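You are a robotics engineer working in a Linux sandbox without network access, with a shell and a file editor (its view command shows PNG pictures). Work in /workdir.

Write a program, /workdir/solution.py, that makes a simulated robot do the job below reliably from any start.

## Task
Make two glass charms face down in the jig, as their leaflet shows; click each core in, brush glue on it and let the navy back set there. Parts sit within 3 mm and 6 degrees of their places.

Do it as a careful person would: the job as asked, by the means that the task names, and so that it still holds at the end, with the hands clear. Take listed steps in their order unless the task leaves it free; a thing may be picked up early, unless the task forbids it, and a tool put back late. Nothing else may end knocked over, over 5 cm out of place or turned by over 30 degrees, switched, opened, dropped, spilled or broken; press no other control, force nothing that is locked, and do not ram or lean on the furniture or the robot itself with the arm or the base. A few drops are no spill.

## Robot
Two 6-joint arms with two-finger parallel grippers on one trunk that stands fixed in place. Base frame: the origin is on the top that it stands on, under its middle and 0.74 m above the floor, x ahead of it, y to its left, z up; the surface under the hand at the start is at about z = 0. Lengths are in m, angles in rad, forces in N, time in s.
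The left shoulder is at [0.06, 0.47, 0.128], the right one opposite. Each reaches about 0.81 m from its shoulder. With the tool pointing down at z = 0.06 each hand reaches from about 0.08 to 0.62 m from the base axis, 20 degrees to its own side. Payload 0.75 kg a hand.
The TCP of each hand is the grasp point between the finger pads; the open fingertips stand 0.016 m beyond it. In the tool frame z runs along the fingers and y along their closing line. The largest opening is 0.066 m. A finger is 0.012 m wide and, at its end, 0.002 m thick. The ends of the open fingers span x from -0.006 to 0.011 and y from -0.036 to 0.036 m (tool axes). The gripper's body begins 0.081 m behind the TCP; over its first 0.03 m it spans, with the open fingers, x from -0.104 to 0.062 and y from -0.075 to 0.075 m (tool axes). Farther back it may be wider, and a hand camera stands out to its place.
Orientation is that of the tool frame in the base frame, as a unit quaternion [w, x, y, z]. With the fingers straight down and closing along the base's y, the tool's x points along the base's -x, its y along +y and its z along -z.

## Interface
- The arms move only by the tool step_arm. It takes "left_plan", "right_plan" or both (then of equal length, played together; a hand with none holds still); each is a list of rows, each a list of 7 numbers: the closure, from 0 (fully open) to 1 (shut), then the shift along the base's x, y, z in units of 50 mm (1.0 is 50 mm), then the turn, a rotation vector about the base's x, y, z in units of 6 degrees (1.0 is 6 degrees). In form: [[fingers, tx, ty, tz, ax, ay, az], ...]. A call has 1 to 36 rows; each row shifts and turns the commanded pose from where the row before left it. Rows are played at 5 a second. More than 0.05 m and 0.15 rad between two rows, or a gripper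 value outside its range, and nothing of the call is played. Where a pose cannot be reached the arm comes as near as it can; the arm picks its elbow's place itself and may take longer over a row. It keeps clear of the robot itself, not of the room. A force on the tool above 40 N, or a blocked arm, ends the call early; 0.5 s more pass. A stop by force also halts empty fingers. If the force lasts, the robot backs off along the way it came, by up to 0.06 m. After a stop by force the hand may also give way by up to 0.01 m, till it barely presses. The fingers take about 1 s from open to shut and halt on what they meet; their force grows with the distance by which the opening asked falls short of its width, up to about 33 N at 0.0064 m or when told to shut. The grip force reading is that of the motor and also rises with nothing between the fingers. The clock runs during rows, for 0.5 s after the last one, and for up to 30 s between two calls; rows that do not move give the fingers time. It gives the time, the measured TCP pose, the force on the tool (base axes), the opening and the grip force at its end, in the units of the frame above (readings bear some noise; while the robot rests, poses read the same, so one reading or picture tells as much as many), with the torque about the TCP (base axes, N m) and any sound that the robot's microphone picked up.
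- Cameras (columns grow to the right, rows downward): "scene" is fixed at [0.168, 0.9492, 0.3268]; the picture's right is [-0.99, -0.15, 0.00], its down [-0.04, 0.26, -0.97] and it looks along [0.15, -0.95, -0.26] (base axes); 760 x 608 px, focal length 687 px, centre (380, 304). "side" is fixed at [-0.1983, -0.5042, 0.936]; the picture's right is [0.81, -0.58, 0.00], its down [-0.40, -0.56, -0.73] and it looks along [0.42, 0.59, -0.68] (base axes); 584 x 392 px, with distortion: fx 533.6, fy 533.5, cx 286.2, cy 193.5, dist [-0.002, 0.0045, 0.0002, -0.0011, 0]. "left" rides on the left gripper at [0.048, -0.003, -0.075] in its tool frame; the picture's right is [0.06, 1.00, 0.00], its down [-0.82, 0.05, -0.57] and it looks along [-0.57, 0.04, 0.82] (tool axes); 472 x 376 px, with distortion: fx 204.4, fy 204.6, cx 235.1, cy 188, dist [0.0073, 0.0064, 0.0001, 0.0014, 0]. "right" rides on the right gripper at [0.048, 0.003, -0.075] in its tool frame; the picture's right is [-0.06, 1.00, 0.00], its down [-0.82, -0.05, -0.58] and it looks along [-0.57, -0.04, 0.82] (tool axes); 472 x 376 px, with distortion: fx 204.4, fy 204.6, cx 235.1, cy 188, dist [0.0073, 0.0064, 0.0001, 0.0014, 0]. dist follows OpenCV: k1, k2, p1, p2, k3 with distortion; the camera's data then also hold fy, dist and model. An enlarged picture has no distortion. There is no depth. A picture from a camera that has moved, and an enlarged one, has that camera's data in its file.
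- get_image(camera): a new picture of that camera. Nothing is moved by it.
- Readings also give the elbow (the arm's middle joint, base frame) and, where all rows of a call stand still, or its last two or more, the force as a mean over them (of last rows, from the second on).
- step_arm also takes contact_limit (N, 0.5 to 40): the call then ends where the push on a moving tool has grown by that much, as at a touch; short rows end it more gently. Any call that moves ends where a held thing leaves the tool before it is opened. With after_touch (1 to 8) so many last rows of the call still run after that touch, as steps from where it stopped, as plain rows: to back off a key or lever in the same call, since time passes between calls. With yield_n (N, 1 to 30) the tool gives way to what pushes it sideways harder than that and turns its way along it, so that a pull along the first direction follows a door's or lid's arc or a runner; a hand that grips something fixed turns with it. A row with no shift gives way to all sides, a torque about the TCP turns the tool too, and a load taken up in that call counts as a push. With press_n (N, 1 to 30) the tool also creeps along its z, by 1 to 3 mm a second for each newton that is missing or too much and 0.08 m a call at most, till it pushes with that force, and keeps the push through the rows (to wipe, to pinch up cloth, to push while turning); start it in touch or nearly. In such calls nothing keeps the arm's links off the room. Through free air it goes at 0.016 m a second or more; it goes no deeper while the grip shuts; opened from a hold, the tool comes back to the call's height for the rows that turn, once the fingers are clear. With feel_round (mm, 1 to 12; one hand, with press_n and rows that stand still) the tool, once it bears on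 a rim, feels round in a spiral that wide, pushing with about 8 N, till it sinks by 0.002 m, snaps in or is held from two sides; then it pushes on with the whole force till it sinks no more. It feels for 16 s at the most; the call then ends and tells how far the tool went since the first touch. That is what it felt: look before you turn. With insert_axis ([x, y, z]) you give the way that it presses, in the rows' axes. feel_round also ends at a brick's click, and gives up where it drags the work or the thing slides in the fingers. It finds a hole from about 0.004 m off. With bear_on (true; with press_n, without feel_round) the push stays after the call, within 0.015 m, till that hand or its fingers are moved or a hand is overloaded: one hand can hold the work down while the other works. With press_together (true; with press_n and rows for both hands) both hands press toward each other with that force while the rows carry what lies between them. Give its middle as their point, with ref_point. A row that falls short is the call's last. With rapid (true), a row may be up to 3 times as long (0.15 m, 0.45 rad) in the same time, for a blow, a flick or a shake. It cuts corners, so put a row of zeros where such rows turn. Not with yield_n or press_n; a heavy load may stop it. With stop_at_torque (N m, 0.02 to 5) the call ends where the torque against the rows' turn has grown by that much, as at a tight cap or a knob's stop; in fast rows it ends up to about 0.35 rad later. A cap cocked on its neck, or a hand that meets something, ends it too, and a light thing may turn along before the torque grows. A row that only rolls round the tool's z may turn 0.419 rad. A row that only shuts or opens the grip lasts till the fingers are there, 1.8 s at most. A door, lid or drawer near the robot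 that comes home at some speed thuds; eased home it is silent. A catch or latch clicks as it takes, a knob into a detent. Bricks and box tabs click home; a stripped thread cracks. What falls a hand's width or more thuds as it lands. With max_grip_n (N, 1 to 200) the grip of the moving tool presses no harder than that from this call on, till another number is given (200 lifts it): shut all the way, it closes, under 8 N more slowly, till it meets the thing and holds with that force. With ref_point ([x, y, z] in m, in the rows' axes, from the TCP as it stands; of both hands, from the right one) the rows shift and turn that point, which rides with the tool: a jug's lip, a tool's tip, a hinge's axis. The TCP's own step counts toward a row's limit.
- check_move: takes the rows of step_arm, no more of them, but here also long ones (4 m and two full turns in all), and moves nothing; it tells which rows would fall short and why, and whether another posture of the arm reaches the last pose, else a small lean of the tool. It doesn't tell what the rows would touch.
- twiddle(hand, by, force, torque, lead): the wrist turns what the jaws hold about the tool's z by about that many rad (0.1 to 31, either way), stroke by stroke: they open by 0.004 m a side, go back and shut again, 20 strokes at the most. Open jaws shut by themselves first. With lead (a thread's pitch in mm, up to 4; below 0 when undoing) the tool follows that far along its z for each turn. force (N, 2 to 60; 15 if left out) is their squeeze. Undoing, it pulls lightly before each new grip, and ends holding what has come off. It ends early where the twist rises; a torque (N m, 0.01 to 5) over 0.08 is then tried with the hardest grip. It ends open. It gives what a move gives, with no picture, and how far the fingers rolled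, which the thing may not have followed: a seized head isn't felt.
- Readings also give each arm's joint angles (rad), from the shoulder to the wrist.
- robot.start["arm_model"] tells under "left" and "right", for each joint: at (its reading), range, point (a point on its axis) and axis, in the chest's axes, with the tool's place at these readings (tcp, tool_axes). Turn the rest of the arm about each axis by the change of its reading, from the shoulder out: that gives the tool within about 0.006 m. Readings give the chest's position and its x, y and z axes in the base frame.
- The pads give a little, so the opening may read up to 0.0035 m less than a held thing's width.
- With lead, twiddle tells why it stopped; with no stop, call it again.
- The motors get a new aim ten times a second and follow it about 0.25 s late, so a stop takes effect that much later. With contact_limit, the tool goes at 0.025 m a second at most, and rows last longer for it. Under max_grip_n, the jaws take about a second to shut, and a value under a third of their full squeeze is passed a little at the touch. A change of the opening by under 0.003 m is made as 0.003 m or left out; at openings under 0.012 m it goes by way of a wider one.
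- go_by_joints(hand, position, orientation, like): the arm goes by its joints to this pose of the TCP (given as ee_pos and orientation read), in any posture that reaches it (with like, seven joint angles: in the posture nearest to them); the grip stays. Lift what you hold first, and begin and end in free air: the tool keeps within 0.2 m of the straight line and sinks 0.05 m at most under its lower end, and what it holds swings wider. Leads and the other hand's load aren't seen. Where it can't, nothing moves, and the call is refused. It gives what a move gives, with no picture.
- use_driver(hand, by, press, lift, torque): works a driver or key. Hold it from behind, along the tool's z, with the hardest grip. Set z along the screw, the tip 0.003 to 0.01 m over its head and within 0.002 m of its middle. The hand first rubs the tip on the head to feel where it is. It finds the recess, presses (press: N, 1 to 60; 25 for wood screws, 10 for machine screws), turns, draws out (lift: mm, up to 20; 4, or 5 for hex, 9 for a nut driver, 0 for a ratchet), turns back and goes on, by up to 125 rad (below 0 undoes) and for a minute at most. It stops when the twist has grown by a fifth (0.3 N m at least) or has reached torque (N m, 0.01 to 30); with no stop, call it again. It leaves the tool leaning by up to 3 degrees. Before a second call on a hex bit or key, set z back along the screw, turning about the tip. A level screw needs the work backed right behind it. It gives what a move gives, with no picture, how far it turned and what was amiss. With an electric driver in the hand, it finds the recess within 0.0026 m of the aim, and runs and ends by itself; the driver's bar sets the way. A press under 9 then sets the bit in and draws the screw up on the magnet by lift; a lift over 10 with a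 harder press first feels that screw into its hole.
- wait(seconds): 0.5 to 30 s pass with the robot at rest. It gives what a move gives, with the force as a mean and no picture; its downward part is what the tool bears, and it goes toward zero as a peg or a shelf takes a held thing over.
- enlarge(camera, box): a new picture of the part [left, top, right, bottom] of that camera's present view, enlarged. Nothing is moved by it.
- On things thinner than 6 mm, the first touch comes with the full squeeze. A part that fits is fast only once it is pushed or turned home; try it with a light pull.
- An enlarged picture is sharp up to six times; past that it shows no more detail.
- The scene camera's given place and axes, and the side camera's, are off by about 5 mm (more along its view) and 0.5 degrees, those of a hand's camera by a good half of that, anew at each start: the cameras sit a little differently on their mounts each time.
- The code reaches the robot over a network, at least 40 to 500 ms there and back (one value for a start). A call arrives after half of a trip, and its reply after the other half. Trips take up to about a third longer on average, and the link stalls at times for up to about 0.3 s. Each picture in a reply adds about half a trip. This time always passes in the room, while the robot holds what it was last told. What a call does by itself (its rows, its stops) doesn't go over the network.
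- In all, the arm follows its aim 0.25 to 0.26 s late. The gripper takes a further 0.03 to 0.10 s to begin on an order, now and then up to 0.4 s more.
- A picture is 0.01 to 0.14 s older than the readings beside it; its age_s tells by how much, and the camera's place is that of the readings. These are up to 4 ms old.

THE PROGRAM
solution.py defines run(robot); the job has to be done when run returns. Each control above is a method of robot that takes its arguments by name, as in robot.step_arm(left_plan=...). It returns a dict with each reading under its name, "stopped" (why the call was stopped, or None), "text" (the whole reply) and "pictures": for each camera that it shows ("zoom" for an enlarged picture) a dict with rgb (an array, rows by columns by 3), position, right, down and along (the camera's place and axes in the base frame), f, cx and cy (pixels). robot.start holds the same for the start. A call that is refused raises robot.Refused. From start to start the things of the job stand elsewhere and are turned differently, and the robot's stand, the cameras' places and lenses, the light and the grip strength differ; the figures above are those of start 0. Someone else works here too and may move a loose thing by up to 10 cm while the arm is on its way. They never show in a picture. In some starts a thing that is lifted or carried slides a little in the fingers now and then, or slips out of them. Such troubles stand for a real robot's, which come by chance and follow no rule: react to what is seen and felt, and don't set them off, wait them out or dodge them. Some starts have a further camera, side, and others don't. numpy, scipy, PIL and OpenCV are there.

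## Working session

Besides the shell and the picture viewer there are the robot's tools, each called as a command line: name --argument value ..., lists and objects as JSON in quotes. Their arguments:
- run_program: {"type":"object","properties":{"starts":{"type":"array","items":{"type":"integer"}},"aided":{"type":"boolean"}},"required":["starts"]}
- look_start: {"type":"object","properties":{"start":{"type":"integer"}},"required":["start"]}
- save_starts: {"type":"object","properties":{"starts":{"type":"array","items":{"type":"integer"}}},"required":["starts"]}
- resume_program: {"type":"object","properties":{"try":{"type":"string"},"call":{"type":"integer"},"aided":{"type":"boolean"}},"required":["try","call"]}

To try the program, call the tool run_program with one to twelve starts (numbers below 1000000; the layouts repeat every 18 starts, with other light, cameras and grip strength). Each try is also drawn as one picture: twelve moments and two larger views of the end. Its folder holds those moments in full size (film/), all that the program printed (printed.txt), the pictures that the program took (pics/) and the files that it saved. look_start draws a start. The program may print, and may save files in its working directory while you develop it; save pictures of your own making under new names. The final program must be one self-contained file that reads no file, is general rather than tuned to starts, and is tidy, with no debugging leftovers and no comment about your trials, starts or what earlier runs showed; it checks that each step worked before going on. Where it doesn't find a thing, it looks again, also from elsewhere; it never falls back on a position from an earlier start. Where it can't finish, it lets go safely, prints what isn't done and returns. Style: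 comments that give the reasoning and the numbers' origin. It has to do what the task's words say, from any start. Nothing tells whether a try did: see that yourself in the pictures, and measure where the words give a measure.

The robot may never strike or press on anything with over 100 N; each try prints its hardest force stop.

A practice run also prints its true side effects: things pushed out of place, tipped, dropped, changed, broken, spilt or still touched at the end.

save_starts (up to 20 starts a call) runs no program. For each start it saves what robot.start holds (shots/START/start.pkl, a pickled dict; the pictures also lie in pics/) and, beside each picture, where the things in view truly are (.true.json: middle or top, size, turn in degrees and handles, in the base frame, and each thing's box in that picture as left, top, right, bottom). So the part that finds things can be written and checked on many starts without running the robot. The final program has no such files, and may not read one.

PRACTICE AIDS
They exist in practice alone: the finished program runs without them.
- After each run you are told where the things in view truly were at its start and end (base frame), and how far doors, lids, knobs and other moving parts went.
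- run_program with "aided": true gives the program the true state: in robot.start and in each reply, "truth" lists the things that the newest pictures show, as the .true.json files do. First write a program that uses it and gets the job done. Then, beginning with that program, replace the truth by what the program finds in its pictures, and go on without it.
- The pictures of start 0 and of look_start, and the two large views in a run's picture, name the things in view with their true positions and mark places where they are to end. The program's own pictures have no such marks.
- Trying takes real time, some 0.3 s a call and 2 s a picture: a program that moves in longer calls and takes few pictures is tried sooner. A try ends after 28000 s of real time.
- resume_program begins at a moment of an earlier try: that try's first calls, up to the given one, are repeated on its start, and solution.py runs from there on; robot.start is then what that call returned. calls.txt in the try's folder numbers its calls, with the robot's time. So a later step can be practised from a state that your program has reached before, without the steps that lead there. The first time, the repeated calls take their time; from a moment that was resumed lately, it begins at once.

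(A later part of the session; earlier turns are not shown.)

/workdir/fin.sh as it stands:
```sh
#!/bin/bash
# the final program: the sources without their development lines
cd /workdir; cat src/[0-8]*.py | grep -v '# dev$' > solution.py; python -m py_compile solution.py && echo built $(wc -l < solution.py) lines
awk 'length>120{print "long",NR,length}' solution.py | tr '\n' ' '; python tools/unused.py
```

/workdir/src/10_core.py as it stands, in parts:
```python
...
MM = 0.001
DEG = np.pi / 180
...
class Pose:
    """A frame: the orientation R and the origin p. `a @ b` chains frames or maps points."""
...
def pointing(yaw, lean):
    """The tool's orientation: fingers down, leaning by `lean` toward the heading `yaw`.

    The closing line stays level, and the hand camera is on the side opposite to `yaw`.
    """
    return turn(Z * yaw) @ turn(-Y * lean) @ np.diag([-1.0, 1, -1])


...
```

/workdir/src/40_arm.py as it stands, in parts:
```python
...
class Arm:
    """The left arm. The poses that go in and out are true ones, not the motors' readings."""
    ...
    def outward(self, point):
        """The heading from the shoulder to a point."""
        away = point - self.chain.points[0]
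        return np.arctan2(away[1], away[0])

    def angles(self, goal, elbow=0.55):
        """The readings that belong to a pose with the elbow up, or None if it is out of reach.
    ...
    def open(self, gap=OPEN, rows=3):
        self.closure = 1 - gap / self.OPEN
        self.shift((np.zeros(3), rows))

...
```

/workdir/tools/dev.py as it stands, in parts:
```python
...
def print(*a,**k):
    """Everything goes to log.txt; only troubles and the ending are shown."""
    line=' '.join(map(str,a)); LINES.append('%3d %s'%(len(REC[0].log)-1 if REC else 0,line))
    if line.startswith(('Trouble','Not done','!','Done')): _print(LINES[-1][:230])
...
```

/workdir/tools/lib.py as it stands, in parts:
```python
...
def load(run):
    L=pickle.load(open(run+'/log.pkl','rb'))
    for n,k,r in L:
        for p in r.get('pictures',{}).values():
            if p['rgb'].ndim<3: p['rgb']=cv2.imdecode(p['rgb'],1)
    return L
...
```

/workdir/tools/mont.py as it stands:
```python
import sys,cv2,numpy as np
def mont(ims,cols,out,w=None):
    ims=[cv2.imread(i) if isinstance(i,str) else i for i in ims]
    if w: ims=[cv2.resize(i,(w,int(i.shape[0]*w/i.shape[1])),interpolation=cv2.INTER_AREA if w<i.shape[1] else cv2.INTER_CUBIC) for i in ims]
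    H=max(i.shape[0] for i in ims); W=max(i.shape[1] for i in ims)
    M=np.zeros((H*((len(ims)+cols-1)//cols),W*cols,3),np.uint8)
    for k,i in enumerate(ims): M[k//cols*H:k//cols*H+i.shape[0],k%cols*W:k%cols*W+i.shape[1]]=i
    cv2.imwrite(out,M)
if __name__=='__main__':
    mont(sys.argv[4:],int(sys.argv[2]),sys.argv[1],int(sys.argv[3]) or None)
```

View /workdir/runs/077_start54/film.png

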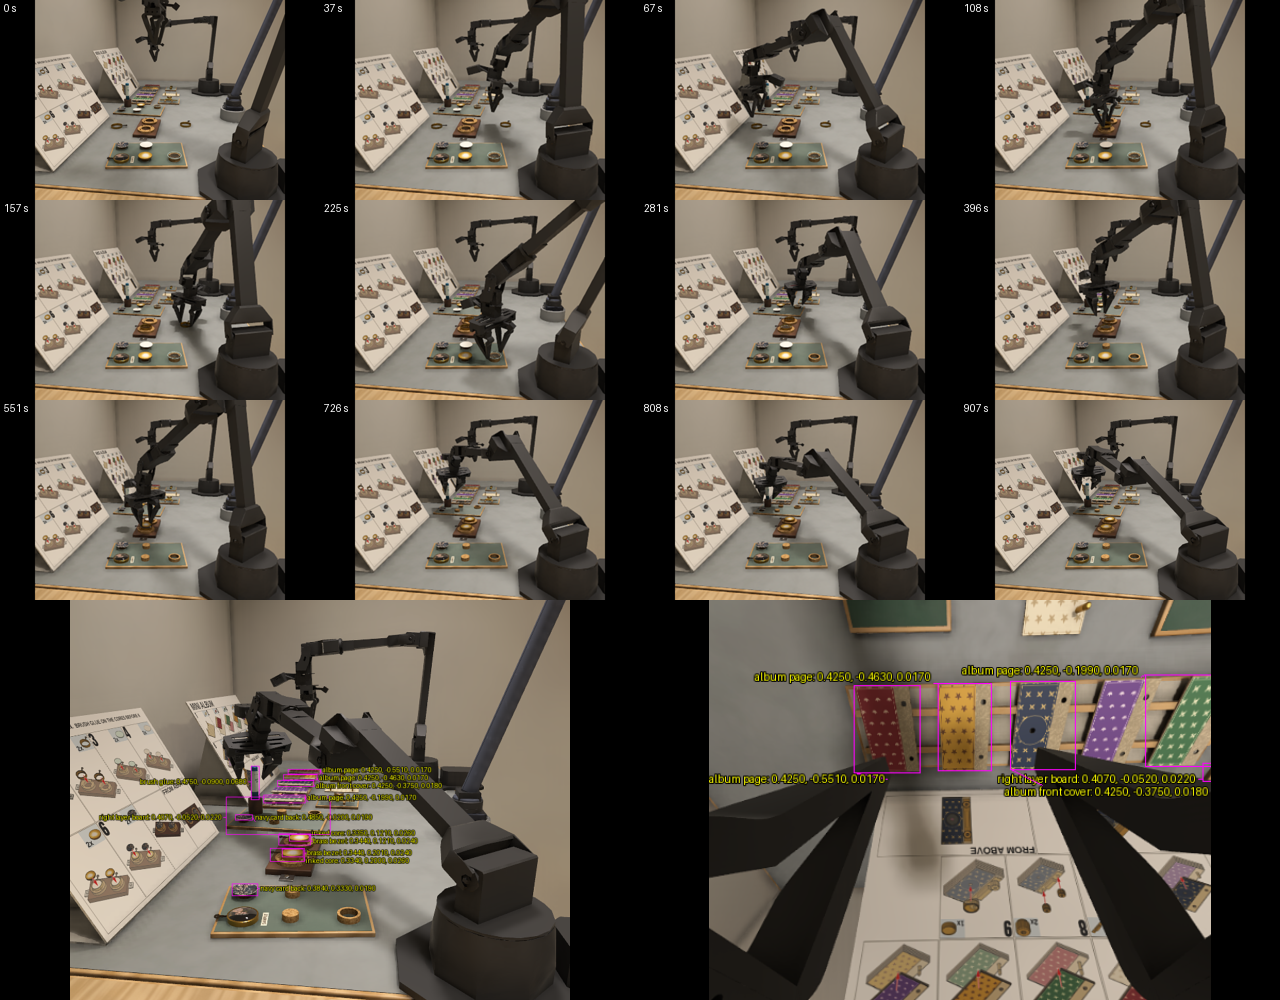

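```bash
cd /workdir && sed -n 270,310p runs/077_start54/calls.txt; cat src/50_room.py; cat tools/mkres.py; cat tools/dev.py; cat exp/rest.py
```

```text
270 683.0 s step_arm
271 687.6 s step_arm
272 692.2 s step_arm
273 693.9 s step_arm
274 695.2 s step_arm
275 696.8 s step_arm
276 699.1 s step_arm
277 699.9 s step_arm
278 704.5 s step_arm
279 704.6 s enlarge
280 705.9 s step_arm
281 706.6 s step_arm
282 707.5 s step_arm
283 708.2 s step_arm
284 709.0 s step_arm
285 709.9 s step_arm
286 710.6 s step_arm
287 711.5 s step_arm
288 712.3 s step_arm
289 713.3 s step_arm
290 714.1 s step_arm
291 714.9 s step_arm
292 715.7 s step_arm
293 716.7 s step_arm
294 717.5 s step_arm
295 718.3 s step_arm
296 719.1 s step_arm
297 720.1 s step_arm
298 721.1 s step_arm
299 725.7 s step_arm
300 725.8 s enlarge
301 727.1 s step_arm
302 727.9 s step_arm
303 728.7 s step_arm
304 729.5 s step_arm
305 730.5 s step_arm
306 731.3 s step_arm
307 732.1 s step_arm
308 732.9 s step_arm
309 733.7 s step_arm
310 734.5 s step_arm


# ---------------------------------------------------------------- knowing the room

# Places and leans of the tool from which the hand camera sees the whole work top.
SURVEY = [(0.28, 0.08, 0.24, 0), (0.17, 0.10, 0.25, 0), (0.19, 0.30, 0.25, 0),
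          (0.30, 0.36, 0.25, 0), (0.39, 0.33, 0.25, 10), (0.35, 0.10, 0.25, 15)]
TOP_LOW, TOP_HIGH = (0.02, -0.24), (0.62, 0.62)
# Looks at the jig: headings and leans that turn each wrist joint over a wide range, and distances
# from which it fills the picture. The close ones come last, when the errors are roughly known.
JIG_LOOKS = [(0, -15, 0.21), (-90, -20, 0.21), (-140, 5, 0.21), (-170, -20, 0.19), (-100, 10, 0.21),
             (-45, -25, 0.19), (5, 10, 0.21), (50, -20, 0.19), (90, 0, 0.19), (20, -5, 0.16),
             (-50, 10, 0.18), (-70, -5, 0.15)]


class Block:
    """Something standing on the table: a rectangle with a rounded border, up to a height."""

    def __init__(self, pose, half, radius, top):
        self.back, self.half, self.radius, self.top = pose.inverse(), np.array(half) * MM, radius * MM, top * MM

    def distance(self, points):
        local = self.back @ points
        beside = np.linalg.norm((np.abs(local[..., :2]) - self.half).clip(0), axis=-1) - self.radius
        return np.maximum(beside, local[..., 2] - self.top)


class Slope:
    """The leaflets, which stand in a row and lean back by 32 degrees."""

    def __init__(self, foot):
        self.foot, self.out = foot.p, foot.R @ [-np.cos(32 * DEG), 0, np.sin(32 * DEG)]

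    def distance(self, points):
        return (points - self.foot) @ self.out


def clearance(obstacles, points):
    return min(obstacle.distance(points).min() for obstacle in obstacles)


class Routes:
    """The easiest ways for a disc that is slid over a top, from its place to all others."""
    STEP = 3 * MM

    def __init__(self, start, radius, firm, yielding):
        line = np.arange(-0.2, 0.62, self.STEP)
        self.points = np.stack(np.meshgrid(line, line, [start[2]], indexing="ij"), -1)[:, :, 0]

        def room(obstacles, height):
            free = np.min([obstacle.distance(self.points + height * Z) for obstacle in obstacles], 0) > 0
            return (distance_transform_edt(free) - distance_transform_edt(~free)) * self.STEP

        # It keeps on its top and off what is firm; where it must, it shoves aside what yields.
        # The gripper's body likes to keep away from what is tall.
        cost = (1 + 1e4 * ((room(firm, 2 * MM) < radius) | (room(firm, -2 * MM) > -8 * MM))
                + ((radius + 10 * MM - room(firm + yielding, 2 * MM)).clip(0) / (3 * MM)) ** 2
                + ((0.15 - room(firm + yielding, 0.11)).clip(0) / 0.03) ** 2)
        self.total = np.full(cost.shape, np.inf)
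        self.total[self.cell(start)] = 0
        for _ in range(sum(cost.shape)):
            self.total = np.minimum(self.total, cv2.erode(self.total, None) + cost)

    def cell(self, place):
        return tuple(np.round((place - self.points[0, 0])[:2] / self.STEP).astype(int))

    def effort(self, end):
        return self.total[self.cell(end)]

    def way(self, end):
        """Places some 15 mm apart, the last one being the end."""
        cells = [self.cell(end)]
        while self.total[cells[-1]] > 0:
            i, j = cells[-1]
            cells.append(min(((i + a, j + b) for a in (0, -1, 1) for b in (0, -1, 1)), key=lambda c: self.total[c]))
        smooth = gaussian_filter1d(self.points[tuple(np.transpose(cells))], 2, axis=0, mode="nearest")
        return np.vstack([smooth[4:-2:4][::-1], end])


class Calibration:
    """Learns the arm's errors, and where the jig and the boards lie, from their edges in pictures."""

    def __init__(self, model):
        self.model, self.x = model, np.zeros(len(Model.SPREAD))
        self.first, self.edges, self.fingers = [], [], []

    def add_thing(self, guess):
        self.first.append(guess)
        self.x = np.r_[self.x, 0, 0, 0]
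        return len(self.first) - 1

    def pose(self, thing, x=None):
        along, across, yaw = (self.x if x is None else x)[len(Model.SPREAD):].reshape(-1, 3)[thing]
        return self.first[thing].nudged(np.array([along, across, 0, 0, 0, yaw]))

    def misfit(self, x):
        self.model.set(x)
        # The arm's own scatter blurs the things' edges, but not the fingers'.
        return np.concatenate([m.misfit(self.pose(thing, x).inverse() @ m.view.camera) / 3
                               for thing, m in self.edges] + [m.misfit(self.model.mount) for m in self.fingers])

    def adjust(self, softness, rounds=3):
        """Fits all edges so far; returns their median misfit."""
        sigma = np.r_[Model.SPREAD, [0.03, 0.03, 0.1] * len(self.first)]
        self.x = least_squares(self.misfit, sigma, softness, self.x, rounds)
        return np.median(np.abs(self.misfit(self.x)))

    def add_view(self, thing, view, outline, guess, doubt):
        fit = Fit([view], outline, guess, doubt)
        if fit.support > 0.6:
            self.edges.append((thing, fit.matches[0]))
        return fit.support > 0.6

    def add_fingers(self, view):
        for reach in (16, 8, 4, 2.5):
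            self.fingers = [Matches(view, self.model.mount, finger_outline(view.gap), reach, masked=False)]
            self.adjust(reach / 4, 2)
# usage: mkres.py run call exp.py : solution.py that resumes with the knowledge of the last state note at or before that call
from lib import *
run=sys.argv[1]; call=int(sys.argv[2]); log=load('runs/'+run); N=notes('runs/'+run); st=log[0][2]
SS=[n[1] for n in N if n[0]=='state']; print('states at',[s['call'] for s in SS])
S=[s for s in SS if s['call']<=call][-1]
pic={k:(np.asarray(v).tolist() if k!='rgb' else None) for k,v in st['pictures']['left'].items()}
head={'arm_model':st['arm_model'],'chest position':st['chest position'],'pictures':{'left':pic}}
txt=f'''
STATE={S!r}
HEAD={head!r}
def resumed(robot):
    HEAD['pictures']['left']['rgb']=np.zeros((376,472,3),np.uint8)
    r=robot.start if 'left_ee_pos' in robot.start else robot._r.wait(seconds=.5)
    robot.start={{**r,**HEAD}}; robot.log[0]=('start',{{}},robot.start)
    J=Job(robot); restore(J,STATE)
    robot.notes+=[('cal',np.array(STATE['cal']),J.jig.R,J.jig.p)]
    return J
'''
open('exp/_head.py','w').write(txt); os.system('./mk.sh exp/_head.py '+' '.join(sys.argv[3:]))
print('resume at call',S['call'],S['stacks'])


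import pickle, time, traceback
np.set_printoptions(linewidth=200,suppress=True,precision=2)
class Rec:
    def __init__(s,robot): s._r=robot; s.start=robot.start; s.Refused=robot.Refused; s.log=[('start',{},robot.start)]; s.notes=[]
    def __getattr__(s,name):
        def f(**k):
            r=getattr(s._r,name)(**k); s.log.append((name,k,r)); return r
        return f
    def save(s):
        out=[]
        for n,k,r in s.log:
            r=dict(r); r['pictures']={c:{**p,'rgb':cv2.imencode('.png',np.asarray(p['rgb']))[1]} for c,p in r.get('pictures',{}).items() if n!='start' or c=='left'}; out.append((n,k,r))
        pickle.dump(out,open('log.pkl','wb')); pickle.dump(s.notes,open('notes.pkl','wb'))
REC=[]; _print=print; LINES=[]
def print(*a,**k):
    """Everything goes to log.txt; only troubles and the ending are shown."""
    line=' '.join(map(str,a)); LINES.append('%3d %s'%(len(REC[0].log)-1 if REC else 0,line))
    if line.startswith(('Trouble','Not done','!','Done')): _print(LINES[-1][:230])
def run(robot):
    rec=Rec(robot); REC[:]=[rec]; LINES[:]=[]
    try: experiment(rec)
    except Exception: print('!',traceback.format_exc()[-200:]); LINES.append(traceback.format_exc())
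    finally: rec.save(); open('log.txt','w').write('\n'.join(LINES)+'\n')
def state_of(J):
    P=lambda p:None if p is None else (p.R.tolist(),p.p.tolist())
    return dict(cal=next(n for n in REC[0].notes if n[0]=='cal')[1].tolist(),jig=P(J.jig),leaflet=P(J.leaflet),boards={s:P(b) for s,b in J.boards.items()},call=len(REC[0].log)-1,
        lying={(k[0].name,k[1]):P(p) for k,p in J.lying.items()},unsure=[(k[0].name,k[1]) for k in J.unsure],flipped=[(k[0].name,k[1]) for k in J.flipped],stacks={s:len(v) for s,v in J.stacks.items()},closure=J.arm.closure,slack=J.arm.slack.tolist(),
        held=J.held and ((J.held[0][0].name,J.held[0][1]),P(J.held[1])),flowers=None if J.flowers is None else J.flowers.round(5).tolist(),brush=P(J.brush),taken=P(J.taken_at),letgo=P(J.let_go_at))
def truth_text(T): return ' '.join('%s(%d,%d y%d t%d z%d)'%(t['name'][:3],round(t['centre'][0]*1e3),round(t['centre'][1]*1e3),t['yaw'],t['tilt'],round(t['foot_top_z'][1]*1e3)) for t in T)
def note(tag,*a):
    rec=REC[0]; i=len(rec.log)-1
    if tag=='cal': rec.notes.append((tag,)+a); print('cal',a[0]*1e3)
    elif tag in('state','trouble'):
        if any(n[0]=='cal' for n in rec.notes): rec.notes.append(('state',state_of(a[0])))
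    elif tag=='fits':
        rec.notes.append((i,tag,[(m.view.pixels(f.pose.inverse()@c,m.points),f.on_edge[-len(m.points):]) for f in a if hasattr(f,'on_edge') for m,c in zip(f.matches[-1:],f.cameras[-1:])]))
    else:
        rec.notes.append((i,tag)+a)
        if tag in('pick','lay','stroke'): print('  ',tag,*[x*1e3 for x in a])
        if tag=='held': print('   held',a[0]*1e3,round(a[1][1]/DEG,1),round(a[2],2))
        if tag=='nest': print('   nest',a[0]*1e3,round(a[1],2),a[2][:2]*1e3,round(a[3],2))
        if tag=='inspect':
            print('   inspect tab',round(a[4]/DEG),round(a[5],2),'TRUE',truth_text([t for t in rec.log[-1][2].get('truth',[]) if np.hypot(*(np.array(t['centre'])-a[3])[:2])<.025]))
def tell(name):
    print('   T',truth_text([t for t in REC[0].log[-1][2].get('truth',[]) if name in t['name']]))
def restore(J,S):
    P=lambda p:None if p is None else Pose(np.array(p[0]),p[1]); parts={p.name:p for p in [BEZEL]+DISCS}
    J.arm.model.set(np.array(S['cal'])); J.arm.closure=S['closure']; J.arm.slack=np.array(S['slack'])
    J.jig=P(S['jig']); J.leaflet=P(S['leaflet']); J.boards={s:P(b) for s,b in S['boards'].items()}
    J.stacks={s:([BEZEL]+DISCS)[:n] for s,n in S['stacks'].items()}
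    J.lying={(parts[k[0]],k[1]):P(p) for k,p in S['lying'].items()}; J.unsure={(parts[k[0]],k[1]) for k in S['unsure']}
    J.flipped={(parts[k[0]],k[1]) for k in S.get('flipped',[])}
    J.held=S['held'] and ((parts[S['held'][0][0]],S['held'][0][1]),P(S['held'][1])); J.brush=P(S['brush']); J.flowers=S.get('flowers') and np.array(S['flowers']); J.taken_at=P(S['taken']); J.let_go_at=P(S.get('letgo'))
def experiment(robot):
    J=resumed(robot); steps=J.steps()[1:]
    first=next(i for i,s in enumerate(steps) if s[0]==FIRST); J.steps=lambda:steps[first:first+COUNT]
    if J.arm.hand.p[2]<.06: J.arm.rise(HOVER)
    J.carry_out()
```

```bash
cd /workdir && cp solution.py /workdir/solution_077.py.bak && cat > exp/probe54.py <<'EOF'
import numpy as np
def run(robot):
    s=robot.start
    print(s['text'][:900])
    for rows in ([[0.24,0.05,-0.05,0.1,0,0,0]]*2+[[0.24,0,0,-0.1,0,0,0]]*3,):
        print(robot.check_move(left_plan=rows)['text'][:900])
        r=robot.step_arm(left_plan=rows); print(r['stopped']); print(r['text'][:1200])
EOF
cp exp/probe54.py solution.py; sed -n 1,140p src/60_bench.py
```

```text
# ---------------------------------------------------------------- the bench

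SIDES = (1, -1)     # the left and the right nest, each with its board
SIDE_NAMES = {1: "left", -1: "right"}
HOVER = 35 * MM


def note(*_): pass  # dev
class Bench:
    """The left arm, what it knows of the things on the table, and its ways between them."""

    def __init__(self, robot):
        self.robot, self.arm = robot, Arm(robot)
        self.jig, self.leaflet, self.boards = None, None, {}
        self.table_edge = flat(-1, 0, 0)                # it is looked for only if it is needed
        self.stacks = {side: [] for side in SIDES}      # what lies on each nest
        self.lying = {}                                 # (part, side): where it was last seen
        self.unsure = set()                             # those of them that need a close look
        self.flipped = set()                            # those that lie upside down
        self.held = None                                # the held part with its side, and its pose in the tool frame
        self.brush = None                               # its pose in the tool frame while it is held
        self.flowers = None                             # the print of a back that lay on its stand

    def nest(self, side, jig=None):
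        return (jig or self.jig) @ flat(0, side * NEST_Y, NEST_TOP)

    def stand(self, disc, side):
        return self.boards[side] @ Pose(p=disc.place(side))

    def on_stand(self, disc, side):
        pose = self.lying.get((disc, side))
        return pose is not None and np.linalg.norm(pose.p - self.stand(disc, side).p) < 8 * MM

    def ground(self, point):
        """The place under a point, on a board or else on the table."""
        on_board = any((np.abs(board.inverse() @ point)[:2] < [0.1075, 0.07]).all() for board in self.boards.values())
        return np.r_[point[:2], BOARD_TOP * on_board]

    def looks(self, part, side):
        """The kind of part whose outline this one shows: upside down, each card looks like the other."""
        return CARDS[part is PICTURE] if part in CARDS and (part, side) in self.flipped else part

    def fixed(self):
        """What can't be moved, beginning with the table, the trunk with its foot, and the arm's own foot."""
        found = [Block(self.table_edge @ flat(1, 0, 0), (1000, 1000), 0, 0), Block(Pose(), (0, 0), 32, 1000),
                 Block(Pose(), (0, 0), 59, 85), Block(flat(*self.arm.chain.points[0][:2], 0), (0, 0), 84, 170)]
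        if self.leaflet:
            found.append(Slope(self.leaflet))
        if self.jig:
            found += [Block(self.jig, (40, 80), 0, 12), Block(self.jig, (12, 104), 0, 7)]
            for side in SIDES:
                found.append(Block(self.nest(side), (0, 0), 30, 0))
                found += [Block(self.nest(side).shifted(self.jig.R @ pin), (0, 0), 2, 6) for pin in PINS]
                if self.stacks[side]:
                    found.append(Block(self.nest(side), (0, 0), 21.5, 7.8))
        return found

    def fixtures(self):
        """All that stands on the table, but for the loose parts."""
        found = self.fixed()
        for side, board in self.boards.items():
            found.append(Block(board, (107.5, 70), 0, 8))
            found += [Block(self.stand(disc, side), (0, 0), 16.3 if disc is GLASS else 12, 0) for disc in DISCS]
            if side > 0:
                found.append(Block(board @ SAMPLE_ON_BOARD, (0, 0), 25, 25))
            else:
                found.append(Block(board @ BRUSH_ON_BOARD, (0, 0), 19, 46))
                if self.brush is None:
                    found.append(Block(board @ BRUSH_ON_BOARD, (0, 0), 12, 124))
        return found

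    def obstacles(self, but=None, spare=0):
        return self.fixtures() + [Block(pose, (0, 0), part.radius / MM + spare, part.height / MM)
                                  for (part, side), pose in self.lying.items() if (part, side) != but]

    # -------- moving about

    def raised(self, pose, height):
        """The angles for a pose lifted to a height, leaning outward as far as the reach needs, or None."""
        axis = unit(np.cross(pose.p - self.arm.chain.points[0], Z))
        for lean in np.arange(0, 41, 4) * DEG:
            q = self.arm.angles(Pose(turn(axis * lean) @ pose.R, (*pose.p[:2], max(height, pose.p[2]))))
            if q is not None:
                return q
        return None

    def go(self, goal):
        """Up, across and down to a pose in free air, over the lowest way that is clear."""
        arm, obstacles = self.arm, self.obstacles()
        points = np.vstack([finger_points(arm.gap), BODY_POINTS])
        if self.brush:
            points = np.vstack([points, self.brush @ (np.linspace(BRUSH_TIP, BRUSH_TOP, 12)[:, None] * Z)])
        start = arm.hand
        # Near the trunk or the leaflet the hand has no room to turn; then it does so closer to its shoulder.
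        roomy = arm.chain.points[0] * [1, 1, 0] + [0.11, -0.22, 0]
        for detour in ([], [Pose(start.R, roomy), Pose(goal.R, roomy)]):
            for height in (0.06, 0.09, 0.13, 0.17, 0.21, 0.26):
                up = [arm.q] + [self.raised(start, z) for z in np.arange(height, start.p[2], -0.04)[::-1]]
                down = [self.raised(goal, z) for z in [*np.arange(height, goal.p[2], -0.04), 0]]
                across = [up[-1]] + [self.raised(pose, height) for pose in detour] + [down[0]]
                if any(q is None for q in up + across + down):
                    continue
                room = [clearance(obstacles, arm.model.hand(q) @ points)
                        for a, b in zip(across, across[1:]) for q in np.linspace(a, b, 25)]
                # The arm trails and sags by up to 15 mm on its way.
                if min(room) > max(min(25 * MM, room[0] - 3 * MM, room[-1] - 3 * MM), 15 * MM):
                    return arm.follow(up + across[1:-1] + down)
        raise Trouble("there is no clear way")

    def hover(self, goal):
        """Comes to rest at a pose; a second short move takes out the first one's 2 degrees of lag."""
        arm, above = self.arm, goal.shifted(10 * MM * Z)
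        if arm.angles(above) is None:
            raise Trouble("a place is out of reach")
        if np.linalg.norm(arm.hand.p - goal.p) > 0.04 or np.linalg.norm(turn_between(arm.hand.R, goal.R)) > 0.3:
            self.go(above)
        arm.follow([arm.q, arm.angles(above)])
        arm.come_down(goal.p - arm.hand.p)

    def possible(self, goal, gap, obstacles, margin, elbow=0.7):
        """Whether the hand can come down to this pose, with the fingers clear by a margin."""
        return (clearance(obstacles, goal @ finger_points(gap)) >= margin
                and clearance(obstacles, goal @ BODY_POINTS) >= 12 * MM
                and self.arm.angles(goal, elbow) is not None
                and self.arm.angles(goal.shifted((HOVER + 15 * MM) * Z)) is not None)

    def orientations(self, place, swing=0):
        """Headings and leans for the tool at a place, the easiest first."""
        heading = self.arm.outward(place) + swing * DEG
        options = sorted(((yaw, lean) for yaw in range(-180, 180, 15) for lean in range(-35, 46, 5)),
                         key=lambda o: abs(o[0]) / 40 + abs(o[1]) / 5)
        return [(heading + yaw * DEG, lean * DEG) for yaw, lean in options]

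    def look_at(self, place, width, swing=0):
        """A picture of so wide a stretch, from as near and as straight above as there is room for."""
        arm, obstacles = self.arm, self.obstacles()
        if arm.closure:
            arm.open(rows=2)
```

resume_program --try "077_start54" --call 282

```text
start 54: the program ran to its end; ended at 708 s after 2 calls; force stops 0; side effects: none; picture: runs/078_start54/film.png
truly, at the start (base frame, m): brass bezel middle [0.447, 0.153, 0.004], turned 99.0 degrees; glass cabochon middle [0.224, 0.382, 0.018], turned -82.0 degrees; picture disc middle [0.313, 0.324, 0.019], turned -82.0 degrees; navy card back middle [0.384, 0.333, 0.019], turned -82.0 degrees; brass bezel middle [0.192, 0.097, 0.004], turned 159.0 degrees; glass cabochon middle [0.33, -0.083, 0.018], turned -93.0 degrees; picture disc middle [0.413, -0.017, 0.019], turned -93.0 degrees; navy card back middle [0.485, -0.02, 0.019], turned -93.0 degrees; inked core middle [0.303, 0.393, 0.02], turned -82.0 degrees; inked core middle [0.41, -0.087, 0.02], turned -93.0 degrees; album page middle [0.425, -0.463, 0.017], turned -90.0 degrees; album page middle [0.425, -0.551, 0.017], turned -90.0 degrees; album front cover middle [0.425, -0.375, 0.018], turned -90.0 degrees; page board middle [0.425, -0.375, 0.008], turned -90.0 degrees; nut board middle [0.295, -0.525, 0.004], turned -90.0 degrees; album back cover middle [0.285, -0.375, 0.012], turned -90.0 degrees
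truly, at the end (base frame, m): brass bezel middle [0.344, 0.201, 0.024], turned -88.0 degrees; glass cabochon middle [0.334, 0.2, 0.02], turned -89.0 degrees; picture disc middle [0.335, 0.2, 0.024], turned -89.0 degrees; navy card back middle [0.384, 0.333, 0.019], turned -82.0 degrees; brass bezel middle [0.344, 0.121, 0.024], turned -91.0 degrees; glass cabochon middle [0.335, 0.121, 0.02], turned -89.0 degrees; picture disc middle [0.335, 0.121, 0.024], turned -90.0 degrees; navy card back middle [0.485, -0.02, 0.019], turned -93.0 degrees; inked core middle [0.334, 0.2, 0.026], turned -89.0 degrees; inked core middle [0.335, 0.121, 0.026], turned -90.0 degrees; brush glue middle [0.475, -0.09, 0.068], turned -93.0 degrees; right layer board middle [0.407, -0.052, 0.022], turned -93.0 degrees; album page middle [0.425, -0.199, 0.017], turned -90.0 degrees; album page middle [0.425, -0.463, 0.017], turned -90.0 degrees; album page middle [0.425, -0.551, 0.017], turned -90.0 degrees; album front cover middle [0.425, -0.375, 0.018], turned -90.0 degrees
time: 707.5
left_ee_pos: [0.4726, -0.0777, 0.0955]
left_orientation: [0.218, 0.411, 0.876, -0.126]
left_contact_force: [-4.0, 4.9, 0.7]
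left_ft_torque: [-0.25, -0.15, 0.01]
left_finger_gap: 0.0502
left_gripper_force: 0.2
left_joint angles: [0.918, 1.115, 0.0, 0.241, 0.021, 1.279, 0.042]
left_elbow: [0.239, 0.2351, 0.206]
left hand out of reach, approached as far as the arm can: row 1 (row 1: the arm is stretched; short by 0.005 m and 0.0 rad)
right_ee_pos: [0.3955, -0.4699, 0.2039]
right_orientation: [-0.006, 0.0, 1.0, 0.0]
right_contact_force: [-0.8, -0.3, 0.6]
right_ft_torque: [-0.05, -0.05, 0.03]
right_finger_gap: 0.066
right_gripper_force: 0.0
right_joint angles: [0.0, -0.068, 0.0, 1.73, 0.0, 1.491, 0.0]
right_elbow: [0.0989, -0.4701, 0.4309]
left joints allow a turn about the tool's z of: [2.967, -2.967]
chest position: [0.0, 0.0001, 0.1281]
chest axes: [[1.0, 0.0, 0.0], [0.0, 1.0, 
left hand would fall short: row 1, 2 (row 1: the arm is stretched; short by 0.005 m and 0.0 rad; no clear posture reaches the last pose from here; it does with the tool turned by [-0.209, -0.157, 0.017] rad about the base axes)
None
time: 708.3
left_ee_pos: [0.4723, -0.0773, 0.0952]
left_orientation: [0.216, 0.411, 0.877, -0.125]
left_contact_force: [-3.1, 3.8, 1.0]
left_ft_torque: [-0.21, -0.16, 0.03]
left_finger_gap: 0.0502
left_gripper_force: 0.2
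left_joint angles: [0.918, 1.122, 0.0, 0.229, 0.021, 1.288, 0.042]
left_elbow: [0.24, 0.2352, 0.2049]
left hand out of reach, approached as far as the arm can: row 1 (row 1: the arm is stretched; short by 0.005 m and 0.0 rad)
right_ee_pos: [0.3955, -0.4699, 0.2039]
right_orientation: [-0.006, 0.0, 1.0, 0.0]
right_contact_force: [-0.2, -1.3, -0.6]
right_ft_torque: [0.0, 0.02, -0.02]
right_finger_gap: 0.066
right_gripper_force: 0.0
right_joint angles: [0.0, -0.068, 0.0, 1.73, 0.0, 1.491, 0.0]
right_elbow: [0.0989, -0.4701, 0.4309]
left joints allow a turn about the tool's z of: [2.967, -2.967]
chest position: [0.0, 0.0001, 0.1281]
chest axes: [[1.0, 0.0, 0.0], [0.0, 1.0, 0.0], [0.0, 0.0, 1.0]]
```

```bash
cd /workdir && ./fin.sh; grep -n "BRUSH\|HOLDER" src/20_shapes.py | head -30; sed -n 1,60p tools/lib.py; ls shots | tr '\n' ' '; grep -n "def pointing" -A14 src/10_core.py; grep -n "BODY_POINTS" -B3 -A8 src/20_shapes.py src/10_core.py | head -60
```

```text
built 2162 lines
unused local board_outline {'eye'}
unused local rim_outline {'eye'}
unused local outline {'eye'}
unused attrs set()
False False
186:BRUSH_ON_BOARD = Pose(p=np.array([71, -35, 0]) * MM)
188:BRUSH_GRIP = 70 * MM
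189:BRUSH_RADIUS, BRUSH_TIP, BRUSH_TOP, HOLDER_RADIUS, HOLDER_TOP = np.array([8, 14, 122, 17, 44]) * MM
208:    foot, top = circle(HOLDER_RADIUS, 8 * MM, [-0.2, 1, 0.8]), circle(HOLDER_RADIUS, HOLDER_TOP, 0)
210:    beside_brush = np.abs(sight[:, 0] * eye[1] - sight[:, 1] * eye[0]) > BRUSH_RADIUS + 1.5 * MM
212:            + flanks(eye, (HOLDER_RADIUS, 8 * MM), (HOLDER_RADIUS, HOLDER_TOP)))
217:    return (flanks(eye, (8.1 * MM, HOLDER_TOP), (8.1 * MM, BRUSH_TOP))
import glob,pickle,sys,os
sys.path.insert(0,'/workdir/tools')
from mont import mont
for _f in sorted(glob.glob('/workdir/src/[1-8]*.py')): exec(compile(open(_f).read(),_f,'exec'))
np.set_printoptions(linewidth=200,suppress=True,precision=2)
def load(run):
    L=pickle.load(open(run+'/log.pkl','rb'))
    for n,k,r in L:
        for p in r.get('pictures',{}).values():
            if p['rgb'].ndim<3: p['rgb']=cv2.imdecode(p['rgb'],1)
    return L
def notes(run): return pickle.load(open(run+'/notes.pkl','rb'))
class Replay:
    def __init__(s,log): s.log=log; s.start=log[0][2]; s.i=0; s.Refused=Exception
    def __getattr__(s,name):
        def f(**k):
            s.i+=1; n,_,r=s.log[s.i]; assert n==name,(s.i,n,name); return r
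        return f
def rgb_of(m,wb=True):
    t=m.tones.copy()
    if wb: t[...,1:]-=np.median(t[m.seen][:,1:],0)
    L,a,b=np.moveaxis(t,-1,0); g=L-(a-b)/3; return np.ascontiguousarray((np.exp(np.stack([g-b,g,g+a],-1))*150-8).clip(0,255).astype(np.uint8)*m.seen[...,None])
def views_of(log,model):
    out=[]; last=log[0][2]
    for i,(n,k,r) in enumerate(log[1:],1):
        if 'left_ee_pos' in r: last=r
        if k.get('camera')=='left':
            v=View(list(r['pictures'].values())[0],model,np.array(last['left_joint angles'])[model.chain.used],last['left_finger_gap']); v.i=i; v.kind=n; v.raw=list(r['pictures'].values())[0]['rgb']; out.append(v)
    return out
def paint(v,items,k=1):
    im=cv2.resize(v.rgb.astype(np.uint8)[:,:,::-1],None,fx=k,fy=k,interpolation=cv2.INTER_CUBIC)
    for uv,col in items:
        for u in (np.reshape(uv,(-1,2))+.5)*k-.5:
            if np.abs(u).max()<5000: cv2.circle(im,tuple((u*16).round().astype(int).tolist()),14,col,-1,cv2.LINE_AA,4)
    return im
def setup(run):
    """log, model, jig, dict call->view"""
    log=load('runs/'+run); N=notes('runs/'+run); c=next(n for n in N if n[0]=='cal'); m=Model(log[0][2]); m.set(c[1])
    return log,m,Pose(c[2],c[3]),{v.i:v for v in views_of(log,m)}
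_d=open('/workdir/tools/dev.py').read(); exec(_d[_d.index('def restore'):])
def job_of(run,call=None):
    """A Job with the knowledge of the last state note at or before that call."""
    log,m,jig,V=setup(run); SS=[n[1] for n in notes('runs/'+run) if n[0]=='state']; S=SS[0] if call is None else [s for s in SS if s['call']<=call][-1]
    J=Job(Replay(log)); restore(J,S); J.robot.i=S['call']
    last=[r for n,k,r in log[:S['call']+1] if 'left_ee_pos' in r][-1]; J.arm.take(last)
    return J,log,V
0 1 10 11 12 13 14 15 16 17 2 3 4 5 6 7 8 9 68:def pointing(yaw, lean):
69-    """The tool's orientation: fingers down, leaning by `lean` toward the heading `yaw`.
70-
71-    The closing line stays level, and the hand camera is on the side opposite to `yaw`.
72-    """
73-    return turn(Z * yaw) @ turn(-Y * lean) @ np.diag([-1.0, 1, -1])
74-
75-
76-def least_squares(misfit, sigma, softness, start=None, rounds=5):
77-    """Gauss-Newton with a prior of width `sigma` about zero.
78-
79-    Misfits beyond `softness` count less and less (Cauchy), as they are mostly wrong matches.
80-    """
81-    sigma = np.asarray(sigma, float)
82-    x = np.zeros(len(sigma)) if start is None else start / sigma
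src/20_shapes.py-39-
src/20_shapes.py-40-# The gripper's body (from the robot's description and pictures): the fingers' roots, the rail
src/20_shapes.py-41-# that they run on and, across that, the two camera brackets.
src/20_shapes.py:42:BODY_POINTS = np.array(
src/20_shapes.py-43-    [(x, y, -45) for x in (-20, 28) for y in np.linspace(-60, 60, 7)]
src/20_shapes.py-44-    + [(x, y, z) for x in np.linspace(-34, 36, 4) for y in np.linspace(-75, 75, 9) for z in (-81, -108, -135)]
src/20_shapes.py-45-    + [(x, y, -115) for x in (-20, 28) for y in (-105, 105)]
src/20_shapes.py-46-    + [(x, y, z) for x in (-115, -95, -75, -55, 50, 65) for y in (-32, 0, 32) for z in (-81, -108, -135)]) * MM
src/20_shapes.py-47-
src/20_shapes.py-48-
src/20_shapes.py-49-def finger_outline(gap):
src/20_shapes.py-50-    edges = []
```

```bash
cd /workdir && sed -n 140,362p src/60_bench.py
```

```text
            arm.open(rows=2)
        for distance in width / 2 + np.array([0, 0.04, 0.09]):
            for yaw, lean in self.orientations(place, swing):
                R = pointing(yaw, lean)
                goal = Pose(R, place - R @ (FINGERTIPS + distance * Z))
                if (clearance(obstacles, goal @ np.vstack([finger_points(arm.OPEN), BODY_POINTS])) > 20 * MM
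                        and arm.angles(goal, 0.75) is not None):
                    self.go(goal)
                    return arm.look(place, width)
        raise Trouble("there is no room to look at a place")

    # -------- getting to know the table

    def prepare(self):
        """Parks the right arm, learns the left arm's errors and finds the things."""
        right = read_pose(self.robot.start, "right").p
        if right[1] > -0.3:
            way = np.array([0.33, -0.40, 0.26]) - right
            rows = int(np.linalg.norm(way) / 0.03) + 1
            self.robot.step_arm(right_plan=[[0, *(way / rows / (50 * MM)).tolist(), 0, 0, 0]] * rows)
        self.arm.open(rows=1)
        views = self.survey()
        calibration = Calibration(self.arm.model)
        self.learn_at_jig(calibration, views)
        # The boards lie far apart, so they show how the arm's foot is tilted.
        things = {side: calibration.add_thing(self.find_board(views, side, DISCS)) for side in SIDES}
        for view in views:
            for thing, outline in [(0, jig_outline)] + [(thing, board_outline) for thing in things.values()]:
                if np.linalg.norm(view.camera.p - calibration.pose(thing).p) < 0.45:
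                    calibration.add_view(thing, view, outline, calibration.pose(thing), spread(2, 2, 0.7, 1))
        calibration.adjust(2, 2)
        # Edges are found to a few tenths of a pixel; a larger misfit means a wrong model.
        if calibration.adjust(0.3) > 0.3:
            raise Trouble("the pictures of the jig and the boards don't agree")
        self.jig = calibration.pose(0)
        self.boards = {side: calibration.pose(thing) for side, thing in things.items()}
        self.lying = {(disc, side): self.stand(disc, side) for disc in DISCS for side in SIDES}
        note("cal", calibration.x, self.jig.R, self.jig.p)  # dev
        self.find_leaflet(views)
        self.find_bezels(views)
        note("state", self)  # dev

    def survey(self):
        views = []
        for x, y, z, lean in SURVEY:
            self.go(Pose(pointing(0, lean * DEG), (x, y, z)))
            views.append(self.arm.look())
        return views

    def learn_at_jig(self, calibration, views):
        arm = self.arm
        found = [Map([view], NEST_TOP, TOP_LOW, TOP_HIGH, 4 * MM).match(
            jig_drawing, 0.1, np.arange(-90, 90, 6) * DEG) for view in views]
        self.jig, score = max(found, key=lambda f: f[1])
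        if score < 0.55:
            raise Trouble("the jig isn't in sight")
        calibration.add_thing(self.jig)
        for yaw, lean, distance in JIG_LOOKS:
            middle = self.jig @ (NEST_TOP * Z)
            camera = pointing(self.jig.yaw + yaw * DEG, lean * DEG) @ arm.model.mount.R
            goal = Pose(camera, middle - distance * camera[:, 2]) @ arm.model.mount.inverse()
            if arm.angles(goal) is None:
                continue
            self.go(goal)
            view = arm.look(middle, 0.2)
            guess, _ = Map([view], NEST_TOP, middle - 0.13, middle + 0.13, 1.5 * MM).match(
                jig_drawing, 0.1, self.jig.yaw + np.arange(-12, 13, 3) * DEG)
            if calibration.add_view(0, view, jig_outline, guess, spread(5, 5, 2, 2)):
                calibration.adjust(3, 2)
                self.jig = calibration.pose(0)
        if len(calibration.edges) < len(JIG_LOOKS) / 2:
            raise Trouble("the jig isn't seen well enough")
        calibration.add_fingers(arm.look(arm.hand @ (5 * MM * Z), 0.075))

    def find_board(self, views, side, discs, where=lambda points: True):
        plan = Map(views, 8 * MM, TOP_LOW, TOP_HIGH, 3 * MM)
        board, score = plan.match(board_drawing(side, discs), 0.136, np.arange(-180, 180, 6) * DEG, where(plan.points))
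        if score < 0.45:
            raise Trouble("a board isn't in sight")
        nearest = sorted(views, key=lambda view: np.linalg.norm(view.camera.p - board.p))[:3]
        return Fit(nearest, board_outline, board, spread(3, 0, 0, 2.5)).pose

    def find_boards_again(self):
        """Someone may have moved a board, with what lies on it."""
        views = self.survey()
        for side, old in self.boards.items():
            discs = [disc for disc in DISCS if self.on_stand(disc, side)]
            new = self.find_board(views, side, discs, lambda points: np.linalg.norm(points - old.p, axis=-1) < 0.15)
            # An emptied board looks the same when turned round.
            if abs(wrap(new.yaw - old.yaw)) > np.pi / 2:
                new = new @ flat(0, 0, 0, np.pi)
            print("board", side, (new.p - old.p) * 1e3, round(wrap(new.yaw - old.yaw) / DEG))  # dev
            self.boards[side] = new
            for disc in discs:
                self.lying[disc, side] = self.stand(disc, side)

    def find_leaflet(self, views):
        """It stands behind the jig."""
        plan = Map(views, 0, TOP_LOW, TOP_HIGH, 3 * MM)
        self.leaflet, score = plan.match(leaflet_drawing, 0.201, np.arange(-30, 31, 2) * DEG,
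                                         plan.points[..., 0] > self.jig.p[0] + 0.05)
        if score < 0.5:
            raise Trouble("the leaflet isn't in sight")

    def find_ledges(self, place):
        """Poses on the edge of the top at a place, with their x axes pointing inward."""
        if place[2] > 0:
            board = min(self.boards.values(), key=lambda board: np.linalg.norm(board.p - place))
            return [board @ flat(0, 0, BOARD_TOP, quarter * np.pi / 2) @ flat(-out * MM, along * MM, 0)
                    for quarter, (out, half) in enumerate([(107.5, 70), (70, 107.5)] * 2)
                    for along in np.arange(35 - half, half - 34, 10)]
        # The table's near edge is free midway between the trunk and the arm's foot.
        middle = np.array([-0.06, self.arm.chain.points[0][1] / 2, 0])
        plan = Map([self.look_at(middle, 0.22)], 0, middle - [0.12, 0.09, 0], middle + [0.1, 0.09, 0], 1 * MM)
        note("pic")  # dev
        edge, score = plan.match(table_edge_drawing, 0.06, np.arange(-8, 9) * DEG,
                                 np.abs(plan.points[..., 1] - middle[1]) < 2 * MM)
        print("  table edge", edge.p * 1e3, round(edge.yaw / DEG), round(score, 2))  # dev
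        if score < 0.6:
            raise Trouble("the table's edge isn't in sight")
        self.table_edge = edge
        return [edge]

    def unclaimed(self, points, but, apart):
        """Which of these places lie before the leaflet and apart from the round things that are known."""
        known = [pose.p for key, pose in self.lying.items() if key != but]
        known += [self.nest(side).p for side in SIDES if self.stacks[side] or but is None]
        known += [self.boards[1] @ SAMPLE_ON_BOARD.p, self.boards[-1] @ BRUSH_ON_BOARD.p]
        free = (self.leaflet.inverse() @ points)[..., 0] < -15 * MM
        for place in known:
            free &= np.linalg.norm((points - place)[..., :2], axis=-1) > apart
        return free

    def find_bezels(self, views):
        """The two likeliest places; a close look will tell whether bezels lie there."""
        plan = Map(views, 5 * MM, TOP_LOW, TOP_HIGH, 1.5 * MM)
        where, found = self.unclaimed(plan.points, None, 22 * MM), []
        for _ in SIDES:
            found.append(plan.match(bezel_drawing, 0.029, [0], where)[0])
            where &= np.linalg.norm(plan.points - found[-1].p, axis=-1) > 30 * MM
        for side, bezel in zip(SIDES, sorted(found, key=lambda bezel: -bezel.p[1])):
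            self.lying[BEZEL, side] = bezel
            self.unsure.add((BEZEL, side))

    def find_turn(self, part, views, pose, within=180):
        """The pose turned as a bezel's tab or a back's print shows it, or None if they aren't seen.

        The other discs look the same however they are turned.
        """
        if part is BEZEL:
            pose, contrast = find_tab(views, pose, within)
            # Half hidden by a finger it scores about 0.35, and seems turned by some degrees.
            return pose if contrast > (0.45 if self.held else 0.2) else None
        if part is BACK and self.flowers is not None:
            found = [find_print(view, pose, self.flowers, within) for view in views]
            pose, correlation = max(found, key=lambda f: f[1])
            print("  print", round(correlation, 2))  # dev
            return pose if correlation > 0.4 else None
        return pose

    def rested(self, part, pose, view):
        """A picture tells the distance least well, so a rim that seems just over or in its top is put on that."""
        gap, ray = pose.p[2] - part.radius * np.sin(pose.slant) - self.ground(pose.p)[2], view.camera.p - pose.p
        return pose.shifted(-gap * ray / ray[2]) if -4.5 * MM < gap < 2.5 * MM else pose

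    def examine(self, part, side, place):
        """Looks at a place from two sides; if the part lies there, notes its pose and which side is up."""
        key, flipped = (part, side), False
        views = [self.look_at(place * [1, 1, 0] + 10 * MM * Z, 0.11, swing) for swing in (30, -30)]
        fits = {kind: max((fit_resting([view], kind, place) for view in views), key=lambda fit: fit.support)
                for kind in (CARDS if part in CARDS else [part])}
        fit = max(fits.values(), key=lambda fit: fit.support)
        height = fit.pose.p[2] - self.ground(fit.pose.p)[2]
        if part in CARDS:
            kind = BACK if is_printed(fit) else PICTURE
            fit, flipped = fits[kind], kind is not part
        elif part is CORE:
            flipped = not has_hub(fit)
        elif part is GLASS:
            # It looks the same either way, but on a flat top its dome holds the rim 5 mm up.
            flipped = height < 3.3 * MM or (height > 8 * MM and key in self.flipped)
        note("fits", fit)  # dev
        print("  examine", part.name, fit.pose.p * 1e3, round(fit.pose.slant / DEG), round(fit.support, 2), "flipped" * bool(flipped))  # dev
        # Where the turn can't be seen, it most likely is what it was.
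        pose = fit.pose @ flat(0, 0, 0, self.lying[key].yaw - fit.pose.yaw)
        if not flipped:
            pose = self.find_turn(part, views, pose)
        # A smaller ring, such as an empty stand, passes for a disc that lies under the table's top.
        if fit.support < 0.72 or pose is None or pose.p[2] < -4 * MM or not self.unclaimed(pose.p, key, 8 * MM):
            return False
        self.lying[key] = self.rested(part, pose, fit.views[0])
        self.unsure.discard(key)
        self.flipped = self.flipped - {key} | ({key} if flipped else set())
        return True

    def search(self, part, side):
        """Looks for a part where it was, then around there, then over the whole work top."""
        last = self.lying[part, side].p * [1, 1, 0]
        if self.examine(part, side, last):
            return
        self.find_boards_again()
        grid = [np.array([x, y, 0]) for x in (0.14, 0.27, 0.40) for y in np.arange(-0.12, 0.53, 0.128)]
        grid.sort(key=lambda middle: np.linalg.norm(middle - last))
        # A plain disc scores over 0.8 and a printed one about 0.5; faint rings come last but for those nearby.
        looks = [(self.lying[part, side].p * [1, 1, 0], 0.35), *((m, 0.5) for m in grid), *((m, 0.35) for m in grid)]
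        tried = []
        for middle, faintest in looks:
            view = self.look_at(middle, 0.22)
            note("pic")  # dev
            plans = [Map([view], z, middle - 0.12, middle + 0.12, 0.7 * MM) for z in (3 * MM, 11 * MM, 20 * MM)]
            scores = np.stack([plan.rings(part.radius) for plan in plans])
            points = np.stack([plan.points for plan in plans])
            scores *= self.unclaimed(points, (part, side), 10 * MM)
            for _ in range(4):
                for place in tried:
                    scores *= np.linalg.norm((points - place)[..., :2], axis=-1) > 12 * MM
                print("  ring", points.reshape(-1, 3)[scores.argmax()] * 1e3, scores.max().round(2))  # dev
                if scores.max() < faintest:
                    break
                tried.append(points.reshape(-1, 3)[scores.argmax()])
                if self.examine(part, side, tried[-1]):
                    return
        raise Lost(f"the {SIDE_NAMES[side]} {part.name} is nowhere to be seen")
```

```bash
cd /workdir && cat > tools/reach.py <<'EOF'
from lib import *
import json
# brush place in each layout and the elbow angle at the poses that take_brush needs, by lean
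for s in range(18):
    st=pickle.load(open(f'shots/{s}/start.pkl','rb'))
    B=None
    for f in glob.glob(f'shots/{s}/**/*.true.json',recursive=True):
        T=json.load(open(f)); T=T if isinstance(T,list) else T.get('things',T)
        for t in T:
            if 'brush' in t['name']: B=np.array(t.get('centre') or t.get('middle'))
    class R_: start=st
    a=Arm(R_)
    if B is None: print(s,'no brush'); continue
    out=[]
    for lean in (30,35,40,45,50):
        R=pointing(a.outward(B),lean*DEG); pt=np.array([3,0,4])*MM
        e=[]
        for z in (0.070,0.130):
            q=a.angles(Pose(R,np.r_[B[:2],z]-R@pt),-1)
            e.append('--' if q is None else '%.2f/%.2f'%(q[2],q[4]))
        out.append(' '.join(e))
    print(s,B,round(np.linalg.norm((B-a.chain.points[0])[:2]),3),a.chain.points[0],' | '.join(out))
EOF
python tools/reach.py
```

```text
0 no brush
1 no brush
2 no brush
3 no brush
4 no brush
5 no brush
6 no brush
7 [ 0.33 -0.09  0.07] 0.621 [0.06 0.47 0.08] 1.17/0.78 1.04/0.95 | 1.28/0.63 1.17/0.79 | 1.38/0.48 1.29/0.64 | 1.47/0.32 1.39/0.48 | -- 1.47/0.33
8 no brush
9 no brush
10 no brush
11 no brush
12 no brush
13 [ 0.27 -0.07  0.07] 0.58 [0.06 0.47 0.08] 1.42/0.67 1.31/0.84 | 1.51/0.53 1.42/0.69 | 1.60/0.38 1.51/0.55 | -- 1.60/0.40 | -- 1.68/0.26
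14 [ 0.35 -0.08  0.07] 0.62 [0.06 0.47 0.08] 1.18/0.78 1.06/0.95 | 1.29/0.62 1.19/0.79 | 1.39/0.47 1.30/0.63 | 1.48/0.32 1.40/0.48 | -- 1.48/0.33
15 no brush
16 no brush
17 no brush
```

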